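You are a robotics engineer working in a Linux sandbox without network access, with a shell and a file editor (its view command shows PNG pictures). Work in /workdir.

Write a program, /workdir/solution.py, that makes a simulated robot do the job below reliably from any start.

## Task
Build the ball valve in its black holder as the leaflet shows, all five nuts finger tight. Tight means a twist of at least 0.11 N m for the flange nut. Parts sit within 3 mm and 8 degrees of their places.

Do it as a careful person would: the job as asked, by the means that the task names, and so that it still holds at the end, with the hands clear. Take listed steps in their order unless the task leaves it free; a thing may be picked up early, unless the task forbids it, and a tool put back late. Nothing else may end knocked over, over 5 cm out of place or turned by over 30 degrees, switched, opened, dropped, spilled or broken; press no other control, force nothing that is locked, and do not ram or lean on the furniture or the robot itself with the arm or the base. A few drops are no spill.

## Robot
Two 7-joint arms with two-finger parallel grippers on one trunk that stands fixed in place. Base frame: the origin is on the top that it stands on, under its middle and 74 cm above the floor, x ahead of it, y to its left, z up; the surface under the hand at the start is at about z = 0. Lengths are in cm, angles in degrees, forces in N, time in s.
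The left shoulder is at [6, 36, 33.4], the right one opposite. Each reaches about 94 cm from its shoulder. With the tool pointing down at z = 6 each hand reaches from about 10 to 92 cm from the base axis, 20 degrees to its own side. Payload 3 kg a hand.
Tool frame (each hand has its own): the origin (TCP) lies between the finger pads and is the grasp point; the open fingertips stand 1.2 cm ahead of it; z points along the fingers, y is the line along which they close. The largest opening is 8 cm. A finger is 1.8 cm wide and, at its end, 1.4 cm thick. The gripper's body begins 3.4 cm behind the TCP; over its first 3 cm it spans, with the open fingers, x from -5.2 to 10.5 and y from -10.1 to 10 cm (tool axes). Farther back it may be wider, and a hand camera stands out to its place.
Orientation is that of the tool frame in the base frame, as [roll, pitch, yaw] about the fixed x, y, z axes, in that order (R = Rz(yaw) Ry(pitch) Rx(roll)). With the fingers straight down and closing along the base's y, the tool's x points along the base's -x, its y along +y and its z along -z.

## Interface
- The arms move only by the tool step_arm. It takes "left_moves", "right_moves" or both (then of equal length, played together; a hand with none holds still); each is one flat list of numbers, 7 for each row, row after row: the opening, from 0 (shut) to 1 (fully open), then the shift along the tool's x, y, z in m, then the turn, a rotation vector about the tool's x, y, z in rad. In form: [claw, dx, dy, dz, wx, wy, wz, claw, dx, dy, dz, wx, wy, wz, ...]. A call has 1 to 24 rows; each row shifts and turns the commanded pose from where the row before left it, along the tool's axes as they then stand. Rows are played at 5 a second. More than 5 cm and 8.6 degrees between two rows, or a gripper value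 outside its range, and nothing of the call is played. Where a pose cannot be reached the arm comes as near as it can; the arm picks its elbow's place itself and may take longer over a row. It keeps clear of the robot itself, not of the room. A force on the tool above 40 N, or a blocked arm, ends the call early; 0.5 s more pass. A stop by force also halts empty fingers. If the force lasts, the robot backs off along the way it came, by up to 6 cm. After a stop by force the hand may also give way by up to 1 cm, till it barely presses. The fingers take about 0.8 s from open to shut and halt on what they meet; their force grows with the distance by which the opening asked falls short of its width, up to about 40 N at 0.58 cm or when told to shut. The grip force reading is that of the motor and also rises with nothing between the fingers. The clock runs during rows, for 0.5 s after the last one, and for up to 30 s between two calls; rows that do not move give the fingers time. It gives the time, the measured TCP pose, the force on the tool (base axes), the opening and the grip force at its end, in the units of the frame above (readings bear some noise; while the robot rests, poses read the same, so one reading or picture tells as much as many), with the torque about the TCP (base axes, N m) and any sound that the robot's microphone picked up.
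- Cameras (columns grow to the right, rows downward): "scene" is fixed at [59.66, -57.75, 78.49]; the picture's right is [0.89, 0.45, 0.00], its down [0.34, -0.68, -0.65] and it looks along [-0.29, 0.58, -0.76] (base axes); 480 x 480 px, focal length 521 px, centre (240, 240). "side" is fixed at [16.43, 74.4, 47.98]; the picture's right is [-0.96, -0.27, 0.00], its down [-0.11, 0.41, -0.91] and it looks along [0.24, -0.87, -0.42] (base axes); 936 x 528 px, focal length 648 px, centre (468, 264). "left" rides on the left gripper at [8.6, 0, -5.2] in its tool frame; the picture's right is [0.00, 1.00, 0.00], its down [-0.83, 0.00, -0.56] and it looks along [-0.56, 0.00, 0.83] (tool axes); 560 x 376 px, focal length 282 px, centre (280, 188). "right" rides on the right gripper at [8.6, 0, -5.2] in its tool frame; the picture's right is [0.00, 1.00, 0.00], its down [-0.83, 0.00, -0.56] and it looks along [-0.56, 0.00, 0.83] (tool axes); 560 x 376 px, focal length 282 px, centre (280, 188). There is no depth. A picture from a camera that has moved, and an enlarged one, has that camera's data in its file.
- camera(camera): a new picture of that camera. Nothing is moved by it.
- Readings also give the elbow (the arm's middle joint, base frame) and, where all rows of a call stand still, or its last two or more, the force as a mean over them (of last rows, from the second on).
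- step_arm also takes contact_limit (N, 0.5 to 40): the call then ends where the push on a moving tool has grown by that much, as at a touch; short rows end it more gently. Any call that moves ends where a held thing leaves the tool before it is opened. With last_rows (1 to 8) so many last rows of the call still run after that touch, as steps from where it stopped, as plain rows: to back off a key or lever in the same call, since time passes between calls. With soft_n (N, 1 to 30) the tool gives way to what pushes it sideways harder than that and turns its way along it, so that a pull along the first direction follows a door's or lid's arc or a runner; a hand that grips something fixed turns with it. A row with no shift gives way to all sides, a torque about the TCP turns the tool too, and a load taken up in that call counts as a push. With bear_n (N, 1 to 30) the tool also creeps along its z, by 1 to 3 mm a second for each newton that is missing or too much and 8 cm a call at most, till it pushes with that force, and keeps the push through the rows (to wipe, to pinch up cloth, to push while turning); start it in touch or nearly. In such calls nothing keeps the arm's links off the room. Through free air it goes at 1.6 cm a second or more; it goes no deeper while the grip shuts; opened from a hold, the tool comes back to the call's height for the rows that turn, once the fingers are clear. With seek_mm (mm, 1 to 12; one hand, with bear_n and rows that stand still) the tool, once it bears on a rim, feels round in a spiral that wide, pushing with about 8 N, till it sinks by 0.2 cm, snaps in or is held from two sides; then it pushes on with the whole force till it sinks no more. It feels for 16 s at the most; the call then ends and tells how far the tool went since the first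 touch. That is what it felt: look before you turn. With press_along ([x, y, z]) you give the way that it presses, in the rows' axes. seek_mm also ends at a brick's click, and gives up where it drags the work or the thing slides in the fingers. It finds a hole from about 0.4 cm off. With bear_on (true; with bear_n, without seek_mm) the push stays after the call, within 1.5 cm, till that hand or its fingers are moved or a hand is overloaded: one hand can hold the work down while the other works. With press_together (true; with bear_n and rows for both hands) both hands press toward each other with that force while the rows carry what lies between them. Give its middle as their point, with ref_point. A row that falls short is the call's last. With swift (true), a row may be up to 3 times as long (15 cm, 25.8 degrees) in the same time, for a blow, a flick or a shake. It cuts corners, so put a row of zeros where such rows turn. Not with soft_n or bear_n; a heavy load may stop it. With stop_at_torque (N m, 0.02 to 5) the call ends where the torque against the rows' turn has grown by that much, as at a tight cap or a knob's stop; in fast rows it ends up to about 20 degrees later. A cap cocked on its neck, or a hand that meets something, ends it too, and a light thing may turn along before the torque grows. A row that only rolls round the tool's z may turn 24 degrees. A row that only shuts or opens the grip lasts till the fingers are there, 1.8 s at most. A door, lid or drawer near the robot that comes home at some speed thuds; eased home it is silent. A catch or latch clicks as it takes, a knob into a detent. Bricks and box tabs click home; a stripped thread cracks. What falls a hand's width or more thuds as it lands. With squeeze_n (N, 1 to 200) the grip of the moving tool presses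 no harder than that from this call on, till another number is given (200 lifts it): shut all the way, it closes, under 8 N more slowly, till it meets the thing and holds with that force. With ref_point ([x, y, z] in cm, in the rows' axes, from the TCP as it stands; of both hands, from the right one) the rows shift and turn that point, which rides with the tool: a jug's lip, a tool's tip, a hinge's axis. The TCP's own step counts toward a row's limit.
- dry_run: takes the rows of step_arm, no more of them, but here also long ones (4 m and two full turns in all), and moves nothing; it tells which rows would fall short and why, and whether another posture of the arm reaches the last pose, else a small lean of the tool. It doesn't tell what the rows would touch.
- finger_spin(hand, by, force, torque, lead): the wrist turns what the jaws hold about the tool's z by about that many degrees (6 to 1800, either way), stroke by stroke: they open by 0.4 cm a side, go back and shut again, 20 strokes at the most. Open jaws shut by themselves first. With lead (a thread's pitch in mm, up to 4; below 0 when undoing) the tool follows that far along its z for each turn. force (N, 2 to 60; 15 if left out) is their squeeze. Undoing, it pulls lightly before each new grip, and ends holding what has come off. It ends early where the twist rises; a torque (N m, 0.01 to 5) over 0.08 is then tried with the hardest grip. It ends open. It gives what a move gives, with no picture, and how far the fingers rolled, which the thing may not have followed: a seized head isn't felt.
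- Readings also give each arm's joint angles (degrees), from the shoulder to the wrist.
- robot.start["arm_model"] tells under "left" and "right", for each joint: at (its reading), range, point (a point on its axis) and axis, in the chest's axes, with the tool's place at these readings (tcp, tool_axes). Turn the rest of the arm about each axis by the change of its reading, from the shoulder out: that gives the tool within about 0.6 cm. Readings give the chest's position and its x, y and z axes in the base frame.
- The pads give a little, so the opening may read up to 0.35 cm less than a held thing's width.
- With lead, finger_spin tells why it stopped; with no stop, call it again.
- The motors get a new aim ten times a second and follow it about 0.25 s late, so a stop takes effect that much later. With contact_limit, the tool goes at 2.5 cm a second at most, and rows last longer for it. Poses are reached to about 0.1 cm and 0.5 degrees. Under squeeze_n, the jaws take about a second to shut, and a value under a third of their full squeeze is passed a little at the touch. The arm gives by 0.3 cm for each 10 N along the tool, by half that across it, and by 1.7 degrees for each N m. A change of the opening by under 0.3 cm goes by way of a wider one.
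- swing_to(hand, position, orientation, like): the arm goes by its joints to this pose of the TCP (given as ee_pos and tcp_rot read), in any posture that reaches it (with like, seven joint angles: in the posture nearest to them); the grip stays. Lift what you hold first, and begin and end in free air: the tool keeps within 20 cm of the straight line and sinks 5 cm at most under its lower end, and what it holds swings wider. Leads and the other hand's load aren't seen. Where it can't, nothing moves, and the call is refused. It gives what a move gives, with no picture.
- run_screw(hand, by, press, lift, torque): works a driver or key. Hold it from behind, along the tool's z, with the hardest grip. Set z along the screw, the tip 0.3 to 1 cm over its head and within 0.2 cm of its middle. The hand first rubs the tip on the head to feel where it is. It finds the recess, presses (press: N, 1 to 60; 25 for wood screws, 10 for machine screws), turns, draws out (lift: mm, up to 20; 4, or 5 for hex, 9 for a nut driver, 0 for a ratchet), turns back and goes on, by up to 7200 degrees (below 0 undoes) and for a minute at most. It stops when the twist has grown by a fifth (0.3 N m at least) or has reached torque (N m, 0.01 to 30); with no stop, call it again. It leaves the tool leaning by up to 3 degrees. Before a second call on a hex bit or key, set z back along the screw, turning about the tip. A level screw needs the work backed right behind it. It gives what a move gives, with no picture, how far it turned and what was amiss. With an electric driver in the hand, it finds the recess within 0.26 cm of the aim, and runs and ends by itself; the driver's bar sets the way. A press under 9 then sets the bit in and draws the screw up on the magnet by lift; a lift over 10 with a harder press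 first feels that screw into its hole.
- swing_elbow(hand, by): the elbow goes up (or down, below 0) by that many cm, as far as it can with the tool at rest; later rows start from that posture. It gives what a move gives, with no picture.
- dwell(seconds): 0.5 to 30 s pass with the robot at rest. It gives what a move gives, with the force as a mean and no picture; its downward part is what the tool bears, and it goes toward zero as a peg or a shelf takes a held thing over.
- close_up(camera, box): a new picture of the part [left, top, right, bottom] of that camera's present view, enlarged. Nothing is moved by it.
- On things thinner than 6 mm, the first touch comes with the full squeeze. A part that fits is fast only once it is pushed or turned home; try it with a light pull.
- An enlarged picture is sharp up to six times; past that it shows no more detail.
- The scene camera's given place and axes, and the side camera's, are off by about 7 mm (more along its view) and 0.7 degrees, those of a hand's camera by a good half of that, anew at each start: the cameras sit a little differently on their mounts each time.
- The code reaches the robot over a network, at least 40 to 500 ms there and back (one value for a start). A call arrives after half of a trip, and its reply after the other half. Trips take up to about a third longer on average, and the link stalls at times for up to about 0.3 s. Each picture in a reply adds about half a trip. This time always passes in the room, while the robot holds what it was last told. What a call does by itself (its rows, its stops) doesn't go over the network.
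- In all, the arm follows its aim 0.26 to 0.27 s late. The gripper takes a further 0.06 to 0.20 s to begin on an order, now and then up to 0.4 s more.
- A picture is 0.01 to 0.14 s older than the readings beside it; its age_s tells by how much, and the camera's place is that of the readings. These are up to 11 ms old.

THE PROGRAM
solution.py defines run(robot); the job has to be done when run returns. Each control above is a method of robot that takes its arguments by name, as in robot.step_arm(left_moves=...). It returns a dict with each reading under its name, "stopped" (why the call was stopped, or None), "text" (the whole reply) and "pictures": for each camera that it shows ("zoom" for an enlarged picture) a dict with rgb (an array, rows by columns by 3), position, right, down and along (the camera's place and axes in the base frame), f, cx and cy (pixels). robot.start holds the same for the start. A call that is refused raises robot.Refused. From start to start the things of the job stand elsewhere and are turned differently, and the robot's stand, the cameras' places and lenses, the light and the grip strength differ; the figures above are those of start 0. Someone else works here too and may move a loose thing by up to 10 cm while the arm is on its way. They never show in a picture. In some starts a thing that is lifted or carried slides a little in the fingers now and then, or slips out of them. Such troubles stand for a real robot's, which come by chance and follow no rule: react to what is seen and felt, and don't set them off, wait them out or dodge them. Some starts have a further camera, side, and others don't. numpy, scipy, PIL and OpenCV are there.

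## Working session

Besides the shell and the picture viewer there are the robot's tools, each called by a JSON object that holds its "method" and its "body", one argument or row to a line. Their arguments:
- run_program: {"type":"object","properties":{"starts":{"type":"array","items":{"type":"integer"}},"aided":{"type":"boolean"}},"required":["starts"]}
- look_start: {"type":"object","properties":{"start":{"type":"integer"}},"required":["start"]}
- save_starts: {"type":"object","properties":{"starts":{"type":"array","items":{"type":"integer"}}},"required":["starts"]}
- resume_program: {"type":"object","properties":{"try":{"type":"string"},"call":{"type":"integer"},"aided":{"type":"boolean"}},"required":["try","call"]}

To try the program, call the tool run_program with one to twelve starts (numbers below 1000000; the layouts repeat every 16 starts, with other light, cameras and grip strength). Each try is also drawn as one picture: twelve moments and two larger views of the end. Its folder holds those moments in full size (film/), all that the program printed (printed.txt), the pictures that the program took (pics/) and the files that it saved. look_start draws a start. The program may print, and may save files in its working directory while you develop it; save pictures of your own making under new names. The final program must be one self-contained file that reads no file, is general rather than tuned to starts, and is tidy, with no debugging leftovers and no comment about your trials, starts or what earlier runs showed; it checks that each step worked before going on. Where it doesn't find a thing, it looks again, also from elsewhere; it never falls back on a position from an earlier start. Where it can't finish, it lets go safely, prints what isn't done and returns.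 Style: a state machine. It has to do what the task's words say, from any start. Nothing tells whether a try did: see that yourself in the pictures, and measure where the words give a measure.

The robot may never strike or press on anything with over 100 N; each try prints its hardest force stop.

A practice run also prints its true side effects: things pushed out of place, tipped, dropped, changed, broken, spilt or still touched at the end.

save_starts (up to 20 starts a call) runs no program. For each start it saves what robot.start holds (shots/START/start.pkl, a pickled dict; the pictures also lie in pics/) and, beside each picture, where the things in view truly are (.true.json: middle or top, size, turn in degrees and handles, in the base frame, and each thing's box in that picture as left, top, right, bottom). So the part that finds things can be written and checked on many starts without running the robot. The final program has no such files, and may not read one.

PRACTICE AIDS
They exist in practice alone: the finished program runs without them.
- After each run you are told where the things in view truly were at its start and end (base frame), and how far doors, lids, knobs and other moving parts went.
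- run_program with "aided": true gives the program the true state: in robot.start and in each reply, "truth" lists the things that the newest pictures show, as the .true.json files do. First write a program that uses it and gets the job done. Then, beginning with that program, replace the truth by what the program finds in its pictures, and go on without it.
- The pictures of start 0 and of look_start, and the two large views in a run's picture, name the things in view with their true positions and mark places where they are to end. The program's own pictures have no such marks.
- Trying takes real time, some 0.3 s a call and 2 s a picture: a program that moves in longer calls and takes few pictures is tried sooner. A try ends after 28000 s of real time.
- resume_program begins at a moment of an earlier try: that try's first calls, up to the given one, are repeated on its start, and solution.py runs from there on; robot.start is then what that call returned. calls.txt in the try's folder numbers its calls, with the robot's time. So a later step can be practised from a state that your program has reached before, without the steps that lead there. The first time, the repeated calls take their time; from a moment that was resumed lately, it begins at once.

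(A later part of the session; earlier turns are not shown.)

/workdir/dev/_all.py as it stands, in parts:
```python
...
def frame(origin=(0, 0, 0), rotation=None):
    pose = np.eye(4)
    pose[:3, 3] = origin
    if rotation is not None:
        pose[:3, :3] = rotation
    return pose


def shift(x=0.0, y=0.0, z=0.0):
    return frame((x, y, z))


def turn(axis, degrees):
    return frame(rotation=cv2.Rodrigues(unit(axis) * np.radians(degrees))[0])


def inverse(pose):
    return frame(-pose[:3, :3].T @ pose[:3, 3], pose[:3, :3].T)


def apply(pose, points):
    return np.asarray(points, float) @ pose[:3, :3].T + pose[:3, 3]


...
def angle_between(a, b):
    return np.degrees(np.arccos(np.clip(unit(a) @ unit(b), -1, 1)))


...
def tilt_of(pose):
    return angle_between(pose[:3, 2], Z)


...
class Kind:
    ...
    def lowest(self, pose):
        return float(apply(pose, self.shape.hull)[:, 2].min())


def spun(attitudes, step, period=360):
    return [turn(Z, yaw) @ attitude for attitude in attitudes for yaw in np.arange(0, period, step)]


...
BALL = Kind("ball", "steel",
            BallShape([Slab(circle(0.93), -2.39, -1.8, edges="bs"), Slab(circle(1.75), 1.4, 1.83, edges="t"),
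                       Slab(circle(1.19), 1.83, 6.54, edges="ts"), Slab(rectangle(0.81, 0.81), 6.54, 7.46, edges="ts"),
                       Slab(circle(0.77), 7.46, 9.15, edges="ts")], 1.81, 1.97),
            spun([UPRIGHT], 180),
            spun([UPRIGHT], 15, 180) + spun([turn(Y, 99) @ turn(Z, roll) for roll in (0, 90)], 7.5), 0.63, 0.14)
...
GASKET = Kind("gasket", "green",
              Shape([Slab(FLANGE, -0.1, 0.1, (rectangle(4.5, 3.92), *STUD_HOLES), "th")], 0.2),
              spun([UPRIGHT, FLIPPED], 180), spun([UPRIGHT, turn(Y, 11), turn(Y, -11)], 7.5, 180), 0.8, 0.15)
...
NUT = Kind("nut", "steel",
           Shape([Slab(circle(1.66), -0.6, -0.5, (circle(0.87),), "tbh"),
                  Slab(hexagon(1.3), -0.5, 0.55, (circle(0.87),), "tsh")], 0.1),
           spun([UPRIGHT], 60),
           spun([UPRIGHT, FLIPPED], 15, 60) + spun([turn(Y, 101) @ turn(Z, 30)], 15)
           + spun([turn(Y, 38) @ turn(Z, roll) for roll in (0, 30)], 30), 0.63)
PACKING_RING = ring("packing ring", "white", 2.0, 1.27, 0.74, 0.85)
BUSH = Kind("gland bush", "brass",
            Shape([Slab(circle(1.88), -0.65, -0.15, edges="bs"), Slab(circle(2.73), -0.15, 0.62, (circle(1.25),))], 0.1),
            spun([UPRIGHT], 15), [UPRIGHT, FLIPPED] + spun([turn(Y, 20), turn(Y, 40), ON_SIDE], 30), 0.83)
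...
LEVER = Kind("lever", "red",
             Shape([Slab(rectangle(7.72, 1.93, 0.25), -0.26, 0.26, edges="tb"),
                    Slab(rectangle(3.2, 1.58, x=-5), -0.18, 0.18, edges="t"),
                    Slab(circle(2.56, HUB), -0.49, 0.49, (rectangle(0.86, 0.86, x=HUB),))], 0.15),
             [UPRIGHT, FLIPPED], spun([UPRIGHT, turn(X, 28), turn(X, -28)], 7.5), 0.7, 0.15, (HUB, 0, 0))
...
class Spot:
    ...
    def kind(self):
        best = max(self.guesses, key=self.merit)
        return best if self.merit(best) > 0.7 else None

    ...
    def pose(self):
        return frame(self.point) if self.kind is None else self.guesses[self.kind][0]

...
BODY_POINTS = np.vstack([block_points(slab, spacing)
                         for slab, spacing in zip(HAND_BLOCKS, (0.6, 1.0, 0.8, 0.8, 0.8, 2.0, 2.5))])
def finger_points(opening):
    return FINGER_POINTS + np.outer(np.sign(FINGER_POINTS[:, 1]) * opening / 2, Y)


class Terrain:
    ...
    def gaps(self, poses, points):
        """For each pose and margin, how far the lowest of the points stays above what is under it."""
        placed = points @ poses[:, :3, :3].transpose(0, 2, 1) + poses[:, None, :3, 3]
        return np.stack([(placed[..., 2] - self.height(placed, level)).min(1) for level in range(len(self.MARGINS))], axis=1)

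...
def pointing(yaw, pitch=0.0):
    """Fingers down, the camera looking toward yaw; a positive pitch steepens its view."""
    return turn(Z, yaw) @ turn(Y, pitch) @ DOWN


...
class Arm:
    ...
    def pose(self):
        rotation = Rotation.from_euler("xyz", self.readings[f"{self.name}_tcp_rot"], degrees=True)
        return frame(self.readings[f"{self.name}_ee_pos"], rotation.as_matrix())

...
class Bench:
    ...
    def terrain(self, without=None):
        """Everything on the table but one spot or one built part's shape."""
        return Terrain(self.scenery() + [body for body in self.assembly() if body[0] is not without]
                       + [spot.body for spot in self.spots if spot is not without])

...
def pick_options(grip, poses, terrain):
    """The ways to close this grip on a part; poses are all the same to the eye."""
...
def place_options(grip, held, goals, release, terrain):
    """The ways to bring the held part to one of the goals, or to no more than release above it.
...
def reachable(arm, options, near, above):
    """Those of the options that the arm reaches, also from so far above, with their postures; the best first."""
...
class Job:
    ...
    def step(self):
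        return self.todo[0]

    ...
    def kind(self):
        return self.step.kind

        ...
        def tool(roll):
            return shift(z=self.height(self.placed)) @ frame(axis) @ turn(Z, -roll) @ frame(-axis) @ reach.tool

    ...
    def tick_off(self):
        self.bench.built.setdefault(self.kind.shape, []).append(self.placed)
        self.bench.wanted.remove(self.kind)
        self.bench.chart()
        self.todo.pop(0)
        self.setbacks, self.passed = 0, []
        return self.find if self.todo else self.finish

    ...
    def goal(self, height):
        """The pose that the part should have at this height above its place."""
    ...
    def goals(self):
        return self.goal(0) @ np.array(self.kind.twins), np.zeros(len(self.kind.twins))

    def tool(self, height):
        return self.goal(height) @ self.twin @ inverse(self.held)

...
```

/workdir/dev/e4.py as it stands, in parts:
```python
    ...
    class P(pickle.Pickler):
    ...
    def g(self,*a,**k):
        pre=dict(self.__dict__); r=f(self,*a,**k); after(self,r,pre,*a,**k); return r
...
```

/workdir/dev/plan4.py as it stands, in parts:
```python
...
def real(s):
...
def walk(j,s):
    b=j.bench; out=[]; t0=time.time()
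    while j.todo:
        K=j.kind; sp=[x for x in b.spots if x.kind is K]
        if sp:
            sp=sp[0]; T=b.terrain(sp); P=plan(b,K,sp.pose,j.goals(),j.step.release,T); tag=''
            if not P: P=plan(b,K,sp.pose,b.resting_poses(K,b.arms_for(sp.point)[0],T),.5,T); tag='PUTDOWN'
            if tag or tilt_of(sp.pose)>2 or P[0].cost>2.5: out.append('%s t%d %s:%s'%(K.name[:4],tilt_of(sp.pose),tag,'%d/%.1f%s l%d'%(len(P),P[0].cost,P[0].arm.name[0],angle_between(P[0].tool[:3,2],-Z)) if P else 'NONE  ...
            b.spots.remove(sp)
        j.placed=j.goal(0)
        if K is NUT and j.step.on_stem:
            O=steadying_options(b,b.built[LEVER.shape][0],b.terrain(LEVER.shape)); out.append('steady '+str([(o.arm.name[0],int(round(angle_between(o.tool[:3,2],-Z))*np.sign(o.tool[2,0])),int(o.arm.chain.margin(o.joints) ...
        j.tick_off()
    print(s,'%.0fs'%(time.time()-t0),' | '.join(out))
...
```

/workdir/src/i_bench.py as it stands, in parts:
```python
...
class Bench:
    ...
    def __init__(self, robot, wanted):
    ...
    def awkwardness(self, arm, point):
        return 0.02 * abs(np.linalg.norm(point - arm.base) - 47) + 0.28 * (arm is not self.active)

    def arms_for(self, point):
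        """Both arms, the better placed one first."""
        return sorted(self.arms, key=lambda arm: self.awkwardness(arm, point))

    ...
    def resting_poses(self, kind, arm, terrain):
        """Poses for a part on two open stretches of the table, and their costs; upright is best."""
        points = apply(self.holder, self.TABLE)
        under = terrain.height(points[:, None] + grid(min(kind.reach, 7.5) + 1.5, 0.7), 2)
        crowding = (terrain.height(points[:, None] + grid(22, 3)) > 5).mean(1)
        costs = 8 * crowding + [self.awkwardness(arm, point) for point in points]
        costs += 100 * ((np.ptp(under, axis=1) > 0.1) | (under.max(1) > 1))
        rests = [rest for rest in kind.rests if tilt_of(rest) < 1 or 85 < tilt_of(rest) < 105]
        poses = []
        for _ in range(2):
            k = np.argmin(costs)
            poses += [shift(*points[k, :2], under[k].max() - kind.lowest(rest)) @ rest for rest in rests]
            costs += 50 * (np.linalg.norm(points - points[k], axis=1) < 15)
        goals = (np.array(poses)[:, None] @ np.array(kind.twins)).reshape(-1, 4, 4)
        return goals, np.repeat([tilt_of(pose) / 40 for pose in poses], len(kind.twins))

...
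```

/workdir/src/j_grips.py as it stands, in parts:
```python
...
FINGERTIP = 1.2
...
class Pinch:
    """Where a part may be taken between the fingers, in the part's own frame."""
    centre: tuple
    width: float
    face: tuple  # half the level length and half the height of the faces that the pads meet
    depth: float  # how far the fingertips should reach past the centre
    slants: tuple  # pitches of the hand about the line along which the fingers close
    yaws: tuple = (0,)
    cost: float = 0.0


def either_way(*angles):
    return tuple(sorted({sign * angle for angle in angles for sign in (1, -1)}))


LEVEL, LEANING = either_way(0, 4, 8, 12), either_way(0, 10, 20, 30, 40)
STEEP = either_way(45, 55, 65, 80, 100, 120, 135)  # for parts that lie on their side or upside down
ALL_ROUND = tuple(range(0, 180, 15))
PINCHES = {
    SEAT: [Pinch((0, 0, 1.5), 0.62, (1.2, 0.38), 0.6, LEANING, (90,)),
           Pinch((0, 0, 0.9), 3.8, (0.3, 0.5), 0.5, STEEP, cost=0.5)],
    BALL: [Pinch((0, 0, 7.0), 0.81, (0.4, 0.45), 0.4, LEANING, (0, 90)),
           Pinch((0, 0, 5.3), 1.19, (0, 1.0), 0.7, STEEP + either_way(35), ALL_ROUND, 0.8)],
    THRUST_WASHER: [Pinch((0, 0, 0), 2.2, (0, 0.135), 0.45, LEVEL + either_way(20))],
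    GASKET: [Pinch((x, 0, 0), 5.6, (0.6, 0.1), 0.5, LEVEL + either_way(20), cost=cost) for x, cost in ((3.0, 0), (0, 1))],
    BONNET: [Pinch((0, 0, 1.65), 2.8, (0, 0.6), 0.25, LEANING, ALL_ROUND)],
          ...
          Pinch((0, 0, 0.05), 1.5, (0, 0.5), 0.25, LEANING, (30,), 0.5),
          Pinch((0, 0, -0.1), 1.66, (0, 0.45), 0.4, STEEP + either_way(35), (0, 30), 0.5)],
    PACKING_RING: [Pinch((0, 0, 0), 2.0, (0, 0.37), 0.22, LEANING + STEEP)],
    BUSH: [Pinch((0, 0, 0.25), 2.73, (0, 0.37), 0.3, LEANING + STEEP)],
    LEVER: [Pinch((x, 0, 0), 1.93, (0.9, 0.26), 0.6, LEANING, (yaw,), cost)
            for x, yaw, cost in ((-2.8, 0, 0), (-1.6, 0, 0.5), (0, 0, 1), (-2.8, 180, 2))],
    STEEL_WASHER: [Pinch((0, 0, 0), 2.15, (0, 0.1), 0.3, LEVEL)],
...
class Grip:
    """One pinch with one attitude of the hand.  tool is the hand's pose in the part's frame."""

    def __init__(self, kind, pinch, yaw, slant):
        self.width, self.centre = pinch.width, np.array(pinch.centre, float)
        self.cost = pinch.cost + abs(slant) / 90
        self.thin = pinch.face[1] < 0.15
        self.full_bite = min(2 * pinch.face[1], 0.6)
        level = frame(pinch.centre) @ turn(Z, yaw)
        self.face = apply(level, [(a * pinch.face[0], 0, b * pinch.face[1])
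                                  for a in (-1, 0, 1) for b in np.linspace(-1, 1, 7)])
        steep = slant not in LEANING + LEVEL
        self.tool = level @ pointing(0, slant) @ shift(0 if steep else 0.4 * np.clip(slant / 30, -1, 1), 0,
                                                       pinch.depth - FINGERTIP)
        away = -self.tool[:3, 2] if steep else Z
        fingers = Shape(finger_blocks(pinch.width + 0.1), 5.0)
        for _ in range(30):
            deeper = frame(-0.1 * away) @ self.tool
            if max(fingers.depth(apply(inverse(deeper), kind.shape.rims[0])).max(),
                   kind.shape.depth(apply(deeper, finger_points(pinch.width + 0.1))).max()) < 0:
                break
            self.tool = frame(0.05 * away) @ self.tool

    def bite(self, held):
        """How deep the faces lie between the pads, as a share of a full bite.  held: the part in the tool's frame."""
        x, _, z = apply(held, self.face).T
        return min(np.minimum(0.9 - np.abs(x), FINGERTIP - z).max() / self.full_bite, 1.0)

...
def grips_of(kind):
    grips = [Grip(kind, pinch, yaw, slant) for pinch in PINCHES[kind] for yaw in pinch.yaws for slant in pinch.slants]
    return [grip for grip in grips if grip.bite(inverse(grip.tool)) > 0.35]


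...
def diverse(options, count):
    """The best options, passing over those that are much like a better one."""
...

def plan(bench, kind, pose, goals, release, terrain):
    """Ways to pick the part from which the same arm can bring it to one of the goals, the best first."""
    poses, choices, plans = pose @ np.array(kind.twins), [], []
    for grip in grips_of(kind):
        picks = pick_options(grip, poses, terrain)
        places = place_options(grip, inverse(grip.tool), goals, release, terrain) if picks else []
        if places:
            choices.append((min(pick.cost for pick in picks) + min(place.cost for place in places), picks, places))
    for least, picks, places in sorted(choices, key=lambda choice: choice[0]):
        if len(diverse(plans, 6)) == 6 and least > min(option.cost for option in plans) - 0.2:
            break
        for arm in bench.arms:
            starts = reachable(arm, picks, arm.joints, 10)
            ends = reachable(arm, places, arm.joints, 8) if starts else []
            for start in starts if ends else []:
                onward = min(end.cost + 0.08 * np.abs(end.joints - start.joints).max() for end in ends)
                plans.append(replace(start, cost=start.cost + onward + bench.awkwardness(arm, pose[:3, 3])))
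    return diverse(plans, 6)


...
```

```bash
cd /workdir; grep -n "TROUBLE\|examine\|PICK\|slip\|left the" runs/015_start8/log.txt | head -48 | sed 's/  */ /g' | cut -c1-190; grep -l "left the tool\|slipped\|leaves the" runs/*/log.txt
```

```text
4:[93 171s] examine ball True [30, 31] [-12.73 -20.72 2.39] yaw -166.9 tilt 0.0 {'ball': 1.33} | ball [-12.8 -20.7 5.8] y13 t0
6:[99 183s] examine seat True [32, 33] [-16.51 -6.55 2.59] yaw -180.0 tilt 0.5 {'seat': 1.03} | seat [-16.5 -6.5 2.7] y0 t0
7:[99 183s] PICK seat cpu 59 real 238
56:[171 261s] TROUBLE it does not go in
62:[181 278s] examine seat True [51, 52] [35.57 17.78 1.9 ] yaw 99.1 tilt 0.0 {'seat': 1.05} | seat [35.5 17.8 1.9] y99 t0
63:[181 278s] PICK seat cpu 61 real 462
112:[250 353s] TROUBLE it does not go in
118:[259 368s] examine seat True [70, 71] [35.53 17.56 1.88] yaw 99.3 tilt 0.0 {'seat': 1.05} | seat [35.5 17.6 1.9] y100 t0
119:[259 368s] PICK seat cpu 62 real 622
124:[271 383s] ! step_arm ['stopped in row 9 (right hand): the held thing left the tool; the commanded pose is now the measured one']
126:[279 394s] TROUBLE it slipped out
129:[283 417s] examine seat True [77, 78] [23.74 18.74 0.39] yaw -111.9 tilt 91.0 {'seat': 1.05} | seat [23.7 18.8 0.3] y21 t90
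130:[283 417s] PICK seat cpu 86 real 676
138:[302 450s] examine seat True [81, 82] [35.14 17.26 2.03] yaw -151.0 tilt 1.9 {'seat': 1.14} | seat [35.1 17.4 2.2] y-149 t179
139:[302 450s] PICK seat cpu 87 real 700
141:[306 455s] TROUBLE it has moved
144:[311 463s] examine seat True [84, 85] [35.18 17.34 1.9 ] yaw -149.8 tilt 0.0 {'seat': 1.04} | seat [35.1 17.4 2.2] y-149 t179
145:[311 463s] PICK seat cpu 88 real 710
173:[358 521s] examine seat False [97, 98] [38.01 11.03 1.2 ] yaw 90.0 tilt 0.0 {'seat': 0.33, 'nut': 0.62, 'packin': 0.55} | 
175:[370 554s] examine seat True [102, 103, 104] [-22.99 -6.45 2.68] yaw 179.9 tilt 0.0 {'seat': 0.95} | seat [-23. -6.5 2.7] y0 t0
176:[370 554s] PICK seat cpu 105 real 830
189:[406 614s] examine ball True [111, 112] [-12.54 -20.66 2.72] yaw -133.4 tilt 0.4 {'ball': 1.02} | ball [-12.8 -20.7 5.8] y13 t0
190:[406 614s] PICK ball cpu 107 real 902
192:[410 620s] TROUBLE it has moved
195:[416 628s] examine ball True [114, 115] [-12.75 -20.72 2.4 ] yaw -167.1 tilt 0.0 {'ball': 1.34} | ball [-12.8 -20.7 5.8] y13 t0
196:[416 628s] PICK ball cpu 109 real 915
245:[499 805s] TROUBLE it does not go in
251:[508 819s] examine ball True [133, 134] [35.03 22.86 2.4 ] yaw 108.9 tilt 0.0 {'ball': 1.28} | ball [35. 22.9 5.8] y-70 t0
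252:[508 819s] PICK ball cpu 112 real 1123
265:[536 861s] examine thrust washer True [140, 141] [-16.49 0.99 1.71] yaw 90.1 tilt 3.5 {'thrust': 1.18} | thrust [-16.5 1. 1.8] y0 t0
266:[536 861s] PICK thrust washer cpu 114 real 1156
281:[569 912s] TROUBLE it is not in its place
285:[603 991s] examine thrust washer False [166, 167] [16.76 17.68 0.34] yaw 30.1 tilt 0.0 {'packin': 1.0} | packin [16.7 17.7 0.4] y-11 t0
287:[645 1087s] examine thrust washer False [184, 185] [16.78 17.69 0.39] yaw 90.0 tilt 0.0 {'packin': 1.1} | packin [16.7 17.7 0.4] y-11 t0
288:[645 1087s] TROUBLE no thrust washer is to be seen
292:[683 1176s] examine thrust washer False [201, 202] [ 1.67 -29.73 1.2 ] yaw 90.0 tilt 0.0 {'thrust': 0.37, 'nut': 0.38, 'gland ': 0.31} | 
293:[689 1192s] examine thrust washer False [203, 204] [16.74 17.68 0.36] yaw 90.0 tilt 0.0 {'packin': 0.96} | packin [16.7 17.7 0.4] y-11 t0
295:[723 1240s] TROUBLE no thrust washer is to be seen
299:[757 1345s] examine thrust washer False [235, 236] [16.78 17.69 0.38] yaw -90.1 tilt 0.0 {'packin': 1.13} | packin [16.7 17.7 0.4] y-11 t0
301:[797 1443s] examine thrust washer False [252, 253] [16.77 17.69 0.38] yaw -120.0 tilt 0.0 {'packin': 1.12} | packin [16.7 17.7 0.4] y-11 t0
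302:[797 1443s] TROUBLE no thrust washer is to be seen
306:[833 1529s] examine thrust washer False [268, 269] [ 1.73 -29.8 1.2 ] yaw 90.0 tilt 0.0 {'thrust': 0.24, 'nut': np.float64(0.34), 'gland ': np.float64(0.22)} | 
307:[839 1546s] examine thrust washer False [270, 271] [16.75 17.7 0.38] yaw 90.0 tilt 0.0 {'packin': 0.94} | packin [16.7 17.7 0.4] y-11 t0
309:[885 1655s] examine thrust washer False [289, 290] [16.77 17.69 0.38] yaw -149.9 tilt 0.0 {'packin': 1.12} | packin [16.7 17.7 0.4] y-11 t0
310:[885 1655s] TROUBLE no thrust washer is to be seen
314:[921 1738s] examine thrust washer False [305, 306] [16.77 17.67 0.41] yaw 90.0 tilt 0.0 {'packin': 1.12} | packin [16.7 17.7 0.4] y-11 t0
316:[957 1819s] examine thrust washer False [321, 322] [ 1.74 -29.81 1.2 ] yaw 90.0 tilt 0.0 {'thrust': 0.34, 'nut': 0.41, 'gland ': 0.17} | 
317:[963 1835s] examine thrust washer False [323, 324] [16.74 17.72 0.34] yaw 90.0 tilt 0.0 {'packin': 1.02} | packin [16.7 17.7 0.4] y-11 t0
runs/015_start8/log.txt
```

```bash
cd /workdir; sed -n 120,128p runs/015_start8/log.txt | sed 's/  */ /g' | cut -c1-200; sed -n 266,281p runs/015_start8/log.txt | sed 's/  */ /g' | cut -c1-200; grep -h "MOVED" runs/017*/log.txt | cut -c1-160
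```

```text
[262 374s] approach 6 #0 right cost 0.8 lean 0 yaw -81 lift 0.00 w 0.62
[266 378s] gripped 0.65 refit [-0. -0. -0.01] F [0.4, -0.3, 0.5]
[269 380s] held v73 merit 1.34 moved [ 0.08 -0.04 -0.06] rot [0.6 2.4 0. ] focus [ 0.2 -0.04 2.07] open 0.65 | truth [array([ 0.2, -0. , 2.1])]
[269 380s] CARRY seat cpu 63 real 632
[271 383s] ! step_arm ['stopped in row 9 (right hand): the held thing left the tool; the commanded pose is now the measured one']
[279 394s] survey (array([ 51.3 , -19.82, 14.66]),) seat0.80(-23,-6) gask1.16(-27,3) bonn0.88(19,-28) nut1.11(38,-3) nut1.16(2,-20) nut1.15(-10,8) nut1.25(26,-7) ball1.33(-13,-21) leve1.18(29,-2) pack
[279 394s] TROUBLE it slipped out
[279 394s] RECOVER seat cpu 83 real 662
[279 394s] FIND seat cpu 83 real 662
[536 861s] PICK thrust washer cpu 114 real 1156
[539 866s] approach 6 #0 right cost 1.3 lean 3 yaw -150 lift 0.00 w 2.20
[543 871s] gripped 2.14 refit [-0.02 0.01 -0.02] F [-0.8, -0.7, 0.2]
[546 874s] held v143 merit 1.01 moved [-0.02 -0.03 -0.04] rot [ 0.7 0.7 -0. ] focus [-0.18 -0.03 0.64] open 2.14 | truth [array([-0. , -0. , 0.6])]
[546 874s] CARRY thrust washer cpu 114 real 1166
[549 878s] held v144 merit 1.06 moved [-0.01 0.01 0.01] rot [ 0.5 0.1 -0. ] focus [-0.2 -0.02 0.65] open 2.14 | truth [array([-0.1, -0. , 0.6])]
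[549 878s] INSERT thrust washer cpu 115 real 1171
[550 878s] stem [145] top [-0.07 0.07 13.15] yaw -0.4 | ball [-0. 0.1 7.4] y0 t0
[553 888s] down None h 3.24 err [-0.04 0.02 -0.04] F [0.3, -0.8, 0.6] T [-0.04, 0.04, 0.02]
[554 889s] CHECK thrust washer cpu 115 real 1181
[558 891s] stem [146, 147] top [-0.06 0.05 13.15] yaw 0.2 | ball [-0. 0.1 7.4] y0 t0
[558 891s] placed [146, 147] [-0.05 0.03 5.99] yaw 0.0 tilt 3.4 h -0.01 merit 0.55 | thrust [-0. 0. 6.] y11 t0
[561 895s] placed [146, 147, 148] [-0.04 0.03 5.99] yaw 0.1 tilt 4.7 h -0.01 merit 0.53 | thrust [-0. 0. 6.] y11 t0
[563 899s] placed [146, 147, 148, 149] [-0.04 0.02 5.97] yaw 0.1 tilt 4.1 h -0.03 merit 0.56 | thrust [-0. 0. 6.] y11 t0
[569 912s] survey (array([36., 1., 6.]),) gask1.16(-27,3) bonn0.88(19,-28) nut1.16(2,-20) nut1.25(26,-7) pack1.04(17,18) leve1.17(29,-2) nut1.07(38,-3) glan1.12(23,4) gask0.99(-25,4) nut1.21(-10,8) nu
[569 912s] TROUBLE it is not in its place
[117 219s]   held v43 MOVED [-0.    0.01  1.9 ] rot [-0.   0.2  0. ] [0.01 0.01 4.03] open 0.61 | [-0. -0.  2.]
[215 376s]   held v69 MOVED [-0.   0.   0.5] rot [-0.  32.6  0. ] [-0.04  0.    1.29] open 2.11 | [-0.1  0.1  0.7]
```

```bash
cd /workdir; grep "stem \[\|INSERT\|CHECK\|  in h\|NOT IN\|placed" runs/017_start4/log.txt | sed -n '12,200p' | sed 's/\[[0-9]* [0-9]*s\]//; s/  */ /g; s/cpu.*//; s/\[ /[/g; s/ \]/]/g' | cut -c1-150
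```

```text
 INSERT ball 
 in h -0.03 off [-0.11 0.] F [-0.1, -1.0, -1.2] T [-0.01, -0.06, -0.03]
 CHECK ball 
 placed [61, 62] [0.03 -0.06 3.99] yaw 0.5 tilt 0.1 h -0.01 merit 1.25 | ball [-0. -0.1 7.4] y-179 t0
 INSERT thrust washer 
 stem [68] top [0.11 -0.11 13.15] yaw 0.7 | ball [-0. -0.1 7.4] y-179 t0
 in h 3.18 off [-0.04 0.01] F [0.1, -0.4, -0.3] T [0.0, 0.0, 0.0]
 CHECK thrust washer 
 stem [70, 71] top [0.06 -0.06 13.15] yaw -0.1 | ball [-0. -0.1 7.4] y-179 t0
 placed [70, 71] [0.05 -0.07 5.98] yaw 0.0 tilt 0.6 h -0.02 merit 0.87 | thrust [-0. -0.1 6.] y15 t0
 INSERT gasket 
 in h 0.50 off [0.03 -0.14] F [-0.4, 0.1, 0.8] T [0.01, 0.02, -0.02]
 CHECK gasket 
 stem [78, 79] top [-0.04 -0.06 13.15] yaw -0.7 | ball [-0. -0.1 7.4] y-179 t0
 placed [78, 79] [0.04 0.05 6.44] yaw 0.1 tilt 0.6 h 0.04 merit 1.10 | gasket [0.1 0.1 6.4] y0 t0
 INSERT bonnet 
 stem [85] top [0.12 -0.35 13.14] yaw -0.4 | ball [-0. -0.1 7.4] y-179 t0
 in h 0.00 off [-0.06 0.03] F [-0.1, 0.6, -3.9] T [-0.02, 0.0, 0.02]
 CHECK bonnet 
 stem [87, 88] top [0.08 -0.35 13.14] yaw 6.3 | ball [-0. -0. 7.4] y-179 t0
 placed [87, 88] [-0.04 -0.02 7.31] yaw -0.1 tilt 0.8 h 0.01 merit 1.11 | bonnet [-0. -0. 8.1] y-179 t0
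 INSERT nut 
 in h 0.75 off [-0.07 0.03] F [-0.4, 0.5, -0.1] T [0.09, -0.01, 0.02]
 CHECK nut 
 stem [95, 96] top [0.02 -0.12 13.15] yaw -1.2 | ball [-0. -0.1 7.4] y-179 t0
 placed [95, 96] [3.51 1.86 8.73] yaw 0.5 tilt 3.5 h 0.75 merit 1.20 | nut [3.5 1.9 8.8] y150 t0
 INSERT nut 
 in h 0.79 off [0.03 0.05] F [-0.3, -0.1, 0.8] T [0.06, -0.02, -0.06]
 CHECK nut 
 stem [110, 111] top [-0.07 -0.07 13.15] yaw -0.3 | ball [-0. -0. 7.4] y179 t0
 placed [110, 111] [-3.59 -1.87 8.82] yaw -0.9 tilt 0.6 h 0.84 merit 1.29 | nut [-3.5 -1.9 8.8] y30 t0
 INSERT nut 
 NOT IN h 1.17 off [-0.08 -0.03] F [0.3, -0.4, -0.1] T [0.01, 0.0, -0.01]
 in h 0.79 off [-0.02 0.03] F [-0.6, 1.3, 0.4] T [-0.03, 0.0, 0.02]
 in h 0.79 off [-0.02 0.03] F [-0.6, 1.3, 0.4] T [-0.03, 0.0, 0.02]
 CHECK nut 
 stem [126, 127] top [0.02 -0.04 13.15] yaw 0.8 | ball [-0. -0.1 7.4] y-179 t0
 placed [126, 127] [3.45 -1.91 8.87] yaw 57.2 tilt 0.3 h 0.89 merit 1.20 | nut [3.5 -1.9 8.8] y-149 t0
 INSERT nut 
 NOT IN h 1.22 off [0.01 -0.] F [0.1, 0.3, 0.5] T [-0.02, 0.01, -0.01]
 NOT IN h 1.30 off [-0.06 -0.06] F [-0.3, -0.2, 0.6] T [0.0, -0.04, 0.01]
 in h 0.81 off [-0.05 0.11] F [0.7, -0.4, 0.7] T [-0.03, 0.01, -0.04]
 CHECK nut 
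 stem [142, 143] top [-0.01 -0.08 13.15] yaw -0.0 | ball [-0. -0.1 7.4] y-178 t0
 placed [142, 143] [-3.55 1.88 8.81] yaw 1.0 tilt 2.3 h 0.83 merit 1.25 | nut [-3.5 1.9 8.8] y-89 t0
 INSERT packing ring 
 stem [157] top [0.02 -0.12 13.15] yaw -0.4 | ball [-0. -0.1 7.4] y-179 t0
 NOT IN h 1.99 off [-0.03 -0.06] F [-0.5, 0.9, 0.1] T [-0.01, 0.01, 0.0]
 stem [159] top [0.04 -0.07 13.16] yaw -3.2 | ball [-0. -0. 7.4] y-179 t0
 in h 1.19 off [0.08 -0.01] F [0.2, 0.6, -0.3] T [0.01, 0.02, -0.01]
 in h 1.19 off [0.08 -0.01] F [0.2, 0.6, -0.3] T [0.01, 0.02, -0.01]
 CHECK packing ring 
 stem [161, 162] top [0.01 -0.06 13.16] yaw -1.9 | ball [-0. -0. 7.4] y-179 t0
 placed [161, 162] [0.03 -0.04 8.87] yaw 0.0 tilt 0.1 h -0.00 merit 0.74 | packin [-0. -0. 8.8] y-91 t0
 stem [161, 162, 163] top [-0.02 -0.01 13.14] yaw -0.8 | ball [-0. -0. 7.4] y-179 t0
 placed [161, 162, 163] [-0. 0.01 8.79] yaw 0.0 tilt 0.1 h -0.08 merit 0.79 | packin [-0. -0. 8.8] y-91 t0
 stem [161, 162, 163, 164] top [-0.01 -0.01 13.14] yaw -1.3 | ball [-0. -0. 7.4] y-179 t0
 placed [161, 162, 163, 164] [0. 0.03 8.79] yaw -0.0 tilt 0.1 h -0.08 merit 0.75 | packin [-0. -0. 8.8] y-91 t0
 stem [161, 162, 163, 164, 165] top [0.01 -0.02 13.14] yaw -0.7 | ball [-0. -0. 7.4] y-179 t0
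 placed [161, 162, 163, 164, 165] [0.01 0.03 8.8] yaw 0.0 tilt 0.1 h -0.07 merit 0.75 | packin [-0. -0. 8.8] y-91 t0
 INSERT gland bush 
 stem [171] top [0.02 0.02 13.15] yaw 6.2 | ball [-0. -0. 7.4] y-179 t0
 in h 0.25 off [0.04 -0.05] F [0.5, 0.1, 0.2] T [0.0, -0.01, 0.02]
 CHECK gland bush 
 stem [173, 174] top [0.04 0.04 13.15] yaw 1.8 | ball [-0. -0. 7.4] y-179 t0
 placed [173, 174] [0.07 0.02 9.91] yaw 0.0 tilt 1.3 h 0.01 merit 0.91 | gland [-0. -0. 9.9] y131 t0
 INSERT lever 
 stem [180] top [-0.04 -0.01 13.15] yaw 0.4 | ball [-0. -0. 7.4] y-179 t0
 in h 0.01 off [0.03 0.03] F [-0.9, -0.4, -0.9] T [0.0, -0.02, 0.01]
 CHECK lever 
 stem [182, 183] top [-0.03 -0.03 13.15] yaw 5.9 | ball [-0. -0. 7.4] y-179 t1
 placed [182, 183] [7.3 0.59 11.] yaw 4.9 tilt 3.1 h 0.29 merit 0.37 | lever [5. -0. 10.6] y0 t7
 stem [182, 183, 184] top [0.03 -0.04 13.15] yaw 2.5 | ball [-0. -0. 7.4] y-179 t1
 placed [182, 183, 184] [7.4 0. 10.75] yaw 0.3 tilt 2.9 h 0.01 merit 0.89 | lever [5. -0. 10.6] y0 t7
 INSERT steel washer 
 stem [190] top [0.12 -0.07 13.15] yaw -5.5 | ball [-0. -0. 7.4] y-179 t1
 in h 0.52 off [0.06 -0.04] F [-0.8, 0.4, 0.1] T [-0.02, -0.01, -0.01]
 CHECK steel washer 
 stem [192, 193] top [0.13 -0.09 13.15] yaw 0.5 | ball [-0. -0. 7.4] y-179 t1
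 placed [192, 193] [0.18 -0.07 11.71] yaw -0.0 tilt 0.1 h 0.01 merit 0.89 | steel [0.2 -0. 11.8] y-14 t7
 INSERT nut 
 stem [199] top [0.16 0.02 13.15] yaw 6.5 | ball [-0. -0. 7.4] y-179 t1
 in h 0.70 off [-0. 0.11] F [0.0, 0.1, 0.8] T [0.01, 0.03, 0.01]
 CHECK nut 
 stem [201, 202] top [0.17 -0.03 13.15] yaw 4.5 | ball [-0. -0. 7.4] y-179 t0
 placed [201, 202] [0.15 0.07 13.34] yaw -1.6 tilt 1.3 h 0.94 merit 1.19 | nut [0.1 -0. 13.1] y148 t0
```

```bash
cd /workdir; cp -r src dev/src_ctx5; cat > /tmp/ed1.py <<'EOF'
from dev.sub import sub
f='src/j_grips.py'
sub(f,'''    yaws: tuple = (0,)
    cost: float = 0.0
''','''    yaws: tuple = (0,)
    cost: float = 0.0
    rolls: tuple = (0,)  # tilts of that line against the part
    exact: bool = True  # if not, the part may shift as the pads close, and has to be laid down and taken anew
''')
sub(f,'''           Pinch((0, 0, 0.9), 3.8, (0.3, 0.5), 0.5, STEEP, cost=0.5)],''','''           Pinch((0, 0, 0.9), 3.8, (0.3, 0.5), 0.5, STEEP, cost=0.5, exact=False)],''')
sub(f,'''           Pinch((0, 0, 5.3), 1.19, (0, 1.0), 0.7, STEEP + either_way(35), ALL_ROUND, 0.8)],''','''           Pinch((0, 0, 5.5), 1.19, (0, 0.9), 0.5, STEEP + either_way(35, 50, 60), ALL_ROUND, 0.8)],''')
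sub(f,'''    GASKET: [Pinch((x, 0, 0), 5.6, (0.6, 0.1), 0.5, LEVEL + either_way(20), cost=cost) for x, cost in ((3.0, 0), (0, 1))],''',
'''    GASKET: [Pinch((x, 0, 0), 5.6, (0.5, 0.1), 0.5, LEVEL + either_way(20), (0,), cost, either_way(0, 3, 6, 9, 12))
             for x, cost in ((3.0, 0), (2.4, 0.3), (1.5, 0.6), (0, 1))],''')
sub(f,'''          Pinch((0, 0, -0.1), 1.66, (0, 0.45), 0.4, STEEP + either_way(35), (0, 30), 0.5)],''',
'''          Pinch((0, 0, -0.55), 1.66, (0, 0), 0.4, STEEP + either_way(35, 72), (0, 30), 0.5, exact=False)],''')
sub(f,'''    PACKING_RING: [Pinch((0, 0, 0), 2.0, (0, 0.37), 0.22, LEANING + STEEP)],
    BUSH: [Pinch((0, 0, 0.25), 2.73, (0, 0.37), 0.3, LEANING + STEEP)],
    LEVER: [Pinch((x, 0, 0), 1.93, (0.9, 0.26), 0.6, LEANING, (yaw,), cost)
            for x, yaw, cost in ((-2.8, 0, 0), (-1.6, 0, 0.5), (0, 0, 1), (-2.8, 180, 2))],''',
'''    PACKING_RING: [Pinch((0, 0, 0), 2.0, (0, 0.37), 0.22, LEANING),
                   Pinch((0, 0, 0), 2.0, (0, 0.37), 0.4, STEEP, exact=False)],
    BUSH: [Pinch((0, 0, 0.25), 2.73, (0, 0.37), 0.3, LEANING),
           Pinch((0, 0, 0.25), 2.73, (0, 0.37), 0.4, STEEP, exact=False)],
    LEVER: [Pinch((x, 0, 0), 1.93, (0.9, 0.26), 0.6, LEANING, (yaw,), cost, rolls, rolls == (0,))
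            for x, yaw, cost in ((-2.8, 0, 0), (-1.6, 0, 0.5), (0, 0, 1), (-2.8, 180, 2))
            for rolls in ((0,), either_way(12, 24))],''')
old=open(f).read()
a=old.index('    def __init__(self, kind, pinch, yaw, slant):'); b=old.index('        away = -self.tool[:3, 2] if steep else Z')
new='''    def __init__(self, kind, pinch, yaw, slant, roll=0):
        self.width, self.centre, self.exact = pinch.width, np.array(pinch.centre, float), pinch.exact
        self.cost = pinch.cost + abs(slant) / 90 + abs(roll) / 30
        self.thin = 0 < pinch.face[1] < 0.15
        self.full_bite = min(2 * pinch.face[1], 0.6) or 0.5
        level = frame(pinch.centre) @ turn(Z, yaw)
        self.faces = apply(level, [[(a * pinch.face[0], side * pinch.width / 2, b * pinch.face[1])
                                    for a in (-1, 0, 1) for b in np.linspace(-1, 1, 7)] for side in (1, -1)])
        steep = slant not in LEANING + LEVEL
        depth = pinch.depth + pinch.width / 2 * abs(np.sin(np.radians(roll)))
        aside = 0 if steep else 0.4 * np.clip(slant / 30, -1, 1)
        self.tool = level @ turn(X, roll) @ pointing(0, slant) @ shift(aside, 0, depth - FINGERTIP)
'''
open(f,'w').write(old[:a]+new+old[b:])
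sub(f,'''        x, _, z = apply(held, self.face).T
        return min(np.minimum(0.9 - np.abs(x), FINGERTIP - z).max() / self.full_bite, 1.0)''','''        x, _, z = np.moveaxis(apply(held, self.faces), -1, 0)
        return min(np.minimum(0.9 - np.abs(x), FINGERTIP - z).max(1).min() / self.full_bite, 1.0)''')
sub(f,'''    grips = [Grip(kind, pinch, yaw, slant) for pinch in PINCHES[kind] for yaw in pinch.yaws for slant in pinch.slants]''',
'''    grips = [Grip(kind, pinch, *angles) for pinch in PINCHES[kind]
             for angles in itertools.product(pinch.yaws, pinch.slants, pinch.rolls)]''')
sub(f,'''def plan(bench, kind, pose, goals, release, terrain):
    """Ways to pick the part from which the same arm can bring it to one of the goals, the best first."""
    poses, choices, plans = pose @ np.array(kind.twins), [], []
    for grip in grips_of(kind):''','''def plan(bench, grips, poses, goals, release, terrain):
    """Ways to pick a part from which the same arm can bring it to one of the goals, the best first."""
    choices, plans = [], []
    for grip in grips:''')
sub(f,'bench.awkwardness(arm, pose[:3, 3])))\n    return diverse(plans, 6)','bench.awkwardness(arm, start.part[:3, 3])))\n    return diverse(plans, 6)')
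f='src/i_bench.py'
sub(f,'''        rests = [rest for rest in kind.rests if tilt_of(rest) < 1 or 85 < tilt_of(rest) < 105]
''','''        rests = [rest for rest in kind.rests if tilt_of(rest) < 1 or 85 < tilt_of(rest) < 105]
        if kind in (NUT, PACKING_RING, BUSH):  # these drop upright from a slant
            rests += spun([turn(Y, tilt) @ turn(Z, roll) for tilt in (18, 30) for roll in (0, 30)[:1 + (kind is NUT)]], 20)
''')
f='dev/plan4.py'
sub(f,"P=plan(b,K,sp.pose,j.goals(),j.step.release,T); tag=''","PS=sp.pose@np.array(K.twins); P=plan(b,[g for g in grips_of(K) if g.exact],PS,j.goals(),j.step.release,T); tag=''")
sub(f,"P=plan(b,K,sp.pose,b.resting_poses(K,b.arms_for(sp.point)[0],T),.5,T)","P=plan(b,grips_of(K),PS,b.resting_poses(K,b.arms_for(sp.point)[0],T),.7,T)")
sub(f,"'%d/%.1f%s l%d'%(len(P),P[0].cost,P[0].arm.name[0],angle_between(P[0].tool[:3,2],-Z))","'%d/%.1f%s l%d rel%d lift%.2f bite%.2f'%(len(P),P[0].cost,P[0].arm.name[0],angle_between(P[0].tool[:3,2],-Z),angle_between(P[0].grip.tool[:3,2],-Z),P[0].lift,P[0].grip.bite(inverse(shift(z=P[0].lift)@P[0].tool)@P[0].part))")
EOF
python3 - < /tmp/ed1.py; export OMP_NUM_THREADS=1; (python3 dev/plan4.py 1 3 5 6 > /tmp/a.txt 2>&1 &  python3 dev/plan4.py 14 11 9 7 > /tmp/b.txt 2>&1; wait); cat /tmp/a.txt /tmp/b.txt | sed 's/| steady.*//'
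```

```text
1 12s pack t40 :6/2.6r l10 rel29 lift0.08 bite0.78 | nut t99 PUTDOWN:NONE [49. -3.  1.] 
3 10s nut t101 PUTDOWN:NONE [ 18. -25.   1.] 
5 11s nut t101 PUTDOWN:NONE [36. -0.  1.] | stee t0 :3/2.8l l7 rel7 lift0.24 bite0.82 | nut t101 PUTDOWN:2/5.3l l45 rel55 lift0.24 bite0.47 
6 6s gask t11 :4/3.4r l2 rel8 lift0.44 bite0.81 | nut t97 PUTDOWN:NONE [33. 17.  1.] | nut t41 :4/3.0l l19 rel40 lift0.17 bite0.80 | nut t37 :6/1.8l l18 rel19 lift0.00 bite1.00 | leve t21 :1/2.8l l21 rel0 lift0.70 bite0.41 
14 11s gask t0 :5/2.7l l7 rel7 lift0.43 bite1.00 | nut t0 :6/2.7r l20 rel19 lift0.00 bite1.00 | nut t101 PUTDOWN:NONE [49. -2.  1.] 
11 10s ball t100 PUTDOWN:6/4.7l l36 rel65 lift0.50 bite0.37 | gask t11 :5/4.2r l2 rel8 lift0.43 bite0.86 | leve t7 :4/2.0l l7 rel0 lift0.00 bite1.00 
9 8s gask t0 :4/2.6l l7 rel7 lift0.43 bite1.00 
7 7s steady [('r', -55, 14), ('r', -65, 13), ('r', -45, 17), ('r', 55, 14)]
```

```bash
cd /workdir; cat > dev/plan5.py <<'EOF'
exec(open('/workdir/dev/plan4.py').read().split("if __name__=='__main__':\n    for s in [int(a) for a in sys.argv[1:]]: walk")[0])
def why(s,K,direct=False):
    j=real(s); b=j.bench
    while j.kind is not K: 
        sp=[x for x in b.spots if x.kind is j.kind]
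        if sp: b.spots.remove(sp[0])
        j.placed=j.goal(0); j.tick_off()
    sp=max([x for x in b.spots if x.kind is K],key=lambda x:tilt_of(x.pose)); T=b.terrain(sp); PS=sp.pose@np.array(K.twins)
    print(s,apply(inverse(b.holder),sp.point),'tilt',tilt_of(sp.pose),'axis',(inverse(b.holder)@sp.pose)[:3,2],'x',(inverse(b.holder)@sp.pose)[:3,0],'low',K.lowest(sp.pose))
    G=j.goals() if direct else b.resting_poses(K,b.arms_for(sp.point)[0],T)
    for g in grips_of(K):
        rel=angle_between(g.tool[:3,2],-Z)
        if not 50<rel<85: continue
        pk=pick_options(g,PS,T)
        tools=PS@g.tool; u=(tools[:,2,2]<-.6)&(np.abs(tools[:,2,1])<.15)
        if not u.any(): continue
        pl=place_options(g,inverse(g.tool),G,j.step.release if direct else .7,T)
        print(' rel %d'%rel,'lean',np.round(np.degrees(np.arccos(-tools[u,2,2]))),'gapF',T.gaps(tools[u],finger_points(g.width+.6))[:,0].round(2),'gapB',T.gaps(tools[u],BODY_POINTS)[:,0].round(2),'picks',len(pk),[len(reachable(a,pk,a.joints,10)) for a in b.arms],'places',len(pl),[len(reachable(a,pl,a.joints,8)) for a in b.arms])
if __name__=='__main__':
    why(3,NUT); why(14,NUT); why(11,BALL,True)
EOF
export OMP_NUM_THREADS=1; python3 dev/plan5.py 2>&1 | cut -c1-170
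```

```text
Traceback (most recent call last):
  File "/workdir/dev/plan5.py", line 20, in <module>
    why(3,NUT); why(14,NUT); why(11,BALL,True)
    ~~~^^^^^^^
  File "/workdir/dev/plan5.py", line 3, in why
    j=real(s); b=j.bench
  File "<string>", line 5, in real
KeyError: 3
```

```bash
cd /workdir; sed -i 's/j=real(s); b=j.bench$/j=real(s) if s in C else setup(s); b=j.bench/' dev/plan5.py; export OMP_NUM_THREADS=1; python3 dev/plan5.py 2>&1 | cut -c1-170
```

```text
3 [ 30.93  -13.284   0.743] tilt 101.0 axis [ 0.976 -0.102 -0.191] x [-0.112  0.514 -0.85 ] low -2.318077785279371e-08
 rel 80 lean [21.] gapF [-0.65] gapB [-38.02] picks 0 [0, 0] places 48 [43, 0]
 rel 65 lean [36.] gapF [-0.8] gapB [-40.53] picks 0 [0, 0] places 48 [40, 0]
 rel 55 lean [46.] gapF [-0.88] gapB [-41.73] picks 0 [0, 0] places 75 [62, 0]
 rel 54 lean [46.] gapF [-0.88] gapB [-41.73] picks 0 [0, 0] places 70 [60, 0]
 rel 65 lean [36.] gapF [-0.8] gapB [-40.53] picks 0 [0, 0] places 35 [30, 0]
 rel 80 lean [21.] gapF [-0.65] gapB [-38.02] picks 0 [0, 0] places 70 [56, 0]
 rel 72 lean [29.] gapF [-0.74] gapB [-39.76] picks 0 [0, 0] places 48 [42, 0]
 rel 72 lean [29.] gapF [-0.74] gapB [-39.76] picks 0 [0, 0] places 77 [61, 0]
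14 [12.989 12.717  0.743] tilt 101.0 axis [ 0.981  0.016 -0.191] x [-0.174  0.497 -0.85 ] low -2.3180777630749105e-08
 rel 80 lean [21.] gapF [-0.7] gapB [-9.19] picks 0 [0, 0] places 48 [48, 22]
 rel 65 lean [36.] gapF [-0.85] gapB [-10.21] picks 0 [0, 0] places 53 [44, 20]
 rel 55 lean [46.] gapF [-0.88] gapB [-10.98] picks 0 [0, 0] places 69 [60, 21]
 rel 54 lean [46.] gapF [-0.88] gapB [-10.98] picks 0 [0, 0] places 69 [64, 27]
 rel 65 lean [36.] gapF [-0.85] gapB [-10.21] picks 0 [0, 0] places 50 [38, 18]
 rel 80 lean [21.] gapF [-0.7] gapB [-9.19] picks 0 [0, 0] places 64 [57, 18]
 rel 72 lean [29.] gapF [-0.79] gapB [-9.71] picks 0 [0, 0] places 48 [42, 20]
 rel 72 lean [29.] gapF [-0.79] gapB [-9.71] picks 0 [0, 0] places 70 [50, 18]
11 [-25.653  17.217   1.857] tilt 100.23988341448832 axis [-0.015  0.984 -0.178] x [-0.994 -0.034 -0.103] low -0.14589994211480928
 rel 80 lean [21.] gapF [-0.11] gapB [3.04] picks 1 [1, 0] places 0 [0, 0]
 rel 65 lean [36.] gapF [-0.26] gapB [1.95] picks 1 [1, 0] places 1 [0, 0]
 rel 55 lean [46.] gapF [-0.32] gapB [-185.46] picks 0 [0, 0] places 1 [1, 0]
 rel 54 lean [46.] gapF [-0.32] gapB [-185.46] picks 0 [0, 0] places 1 [1, 1]
 rel 64 lean [36.] gapF [-0.26] gapB [-0.92] picks 0 [0, 0] places 1 [1, 1]
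 rel 80 lean [21.] gapF [-0.11] gapB [2.23] picks 1 [1, 0] places 0 [0, 0]
 rel 59 lean [41.] gapF [-0.29] gapB [-181.42] picks 0 [0, 0] places 1 [0, 0]
 rel 50 lean [51.] gapF [-0.34] gapB [-187.76] picks 0 [0, 0] places 1 [1, 0]
 rel 59 lean [41.] gapF [-0.29] gapB [-181.42] picks 0 [0, 0] places 1 [1, 1]
```

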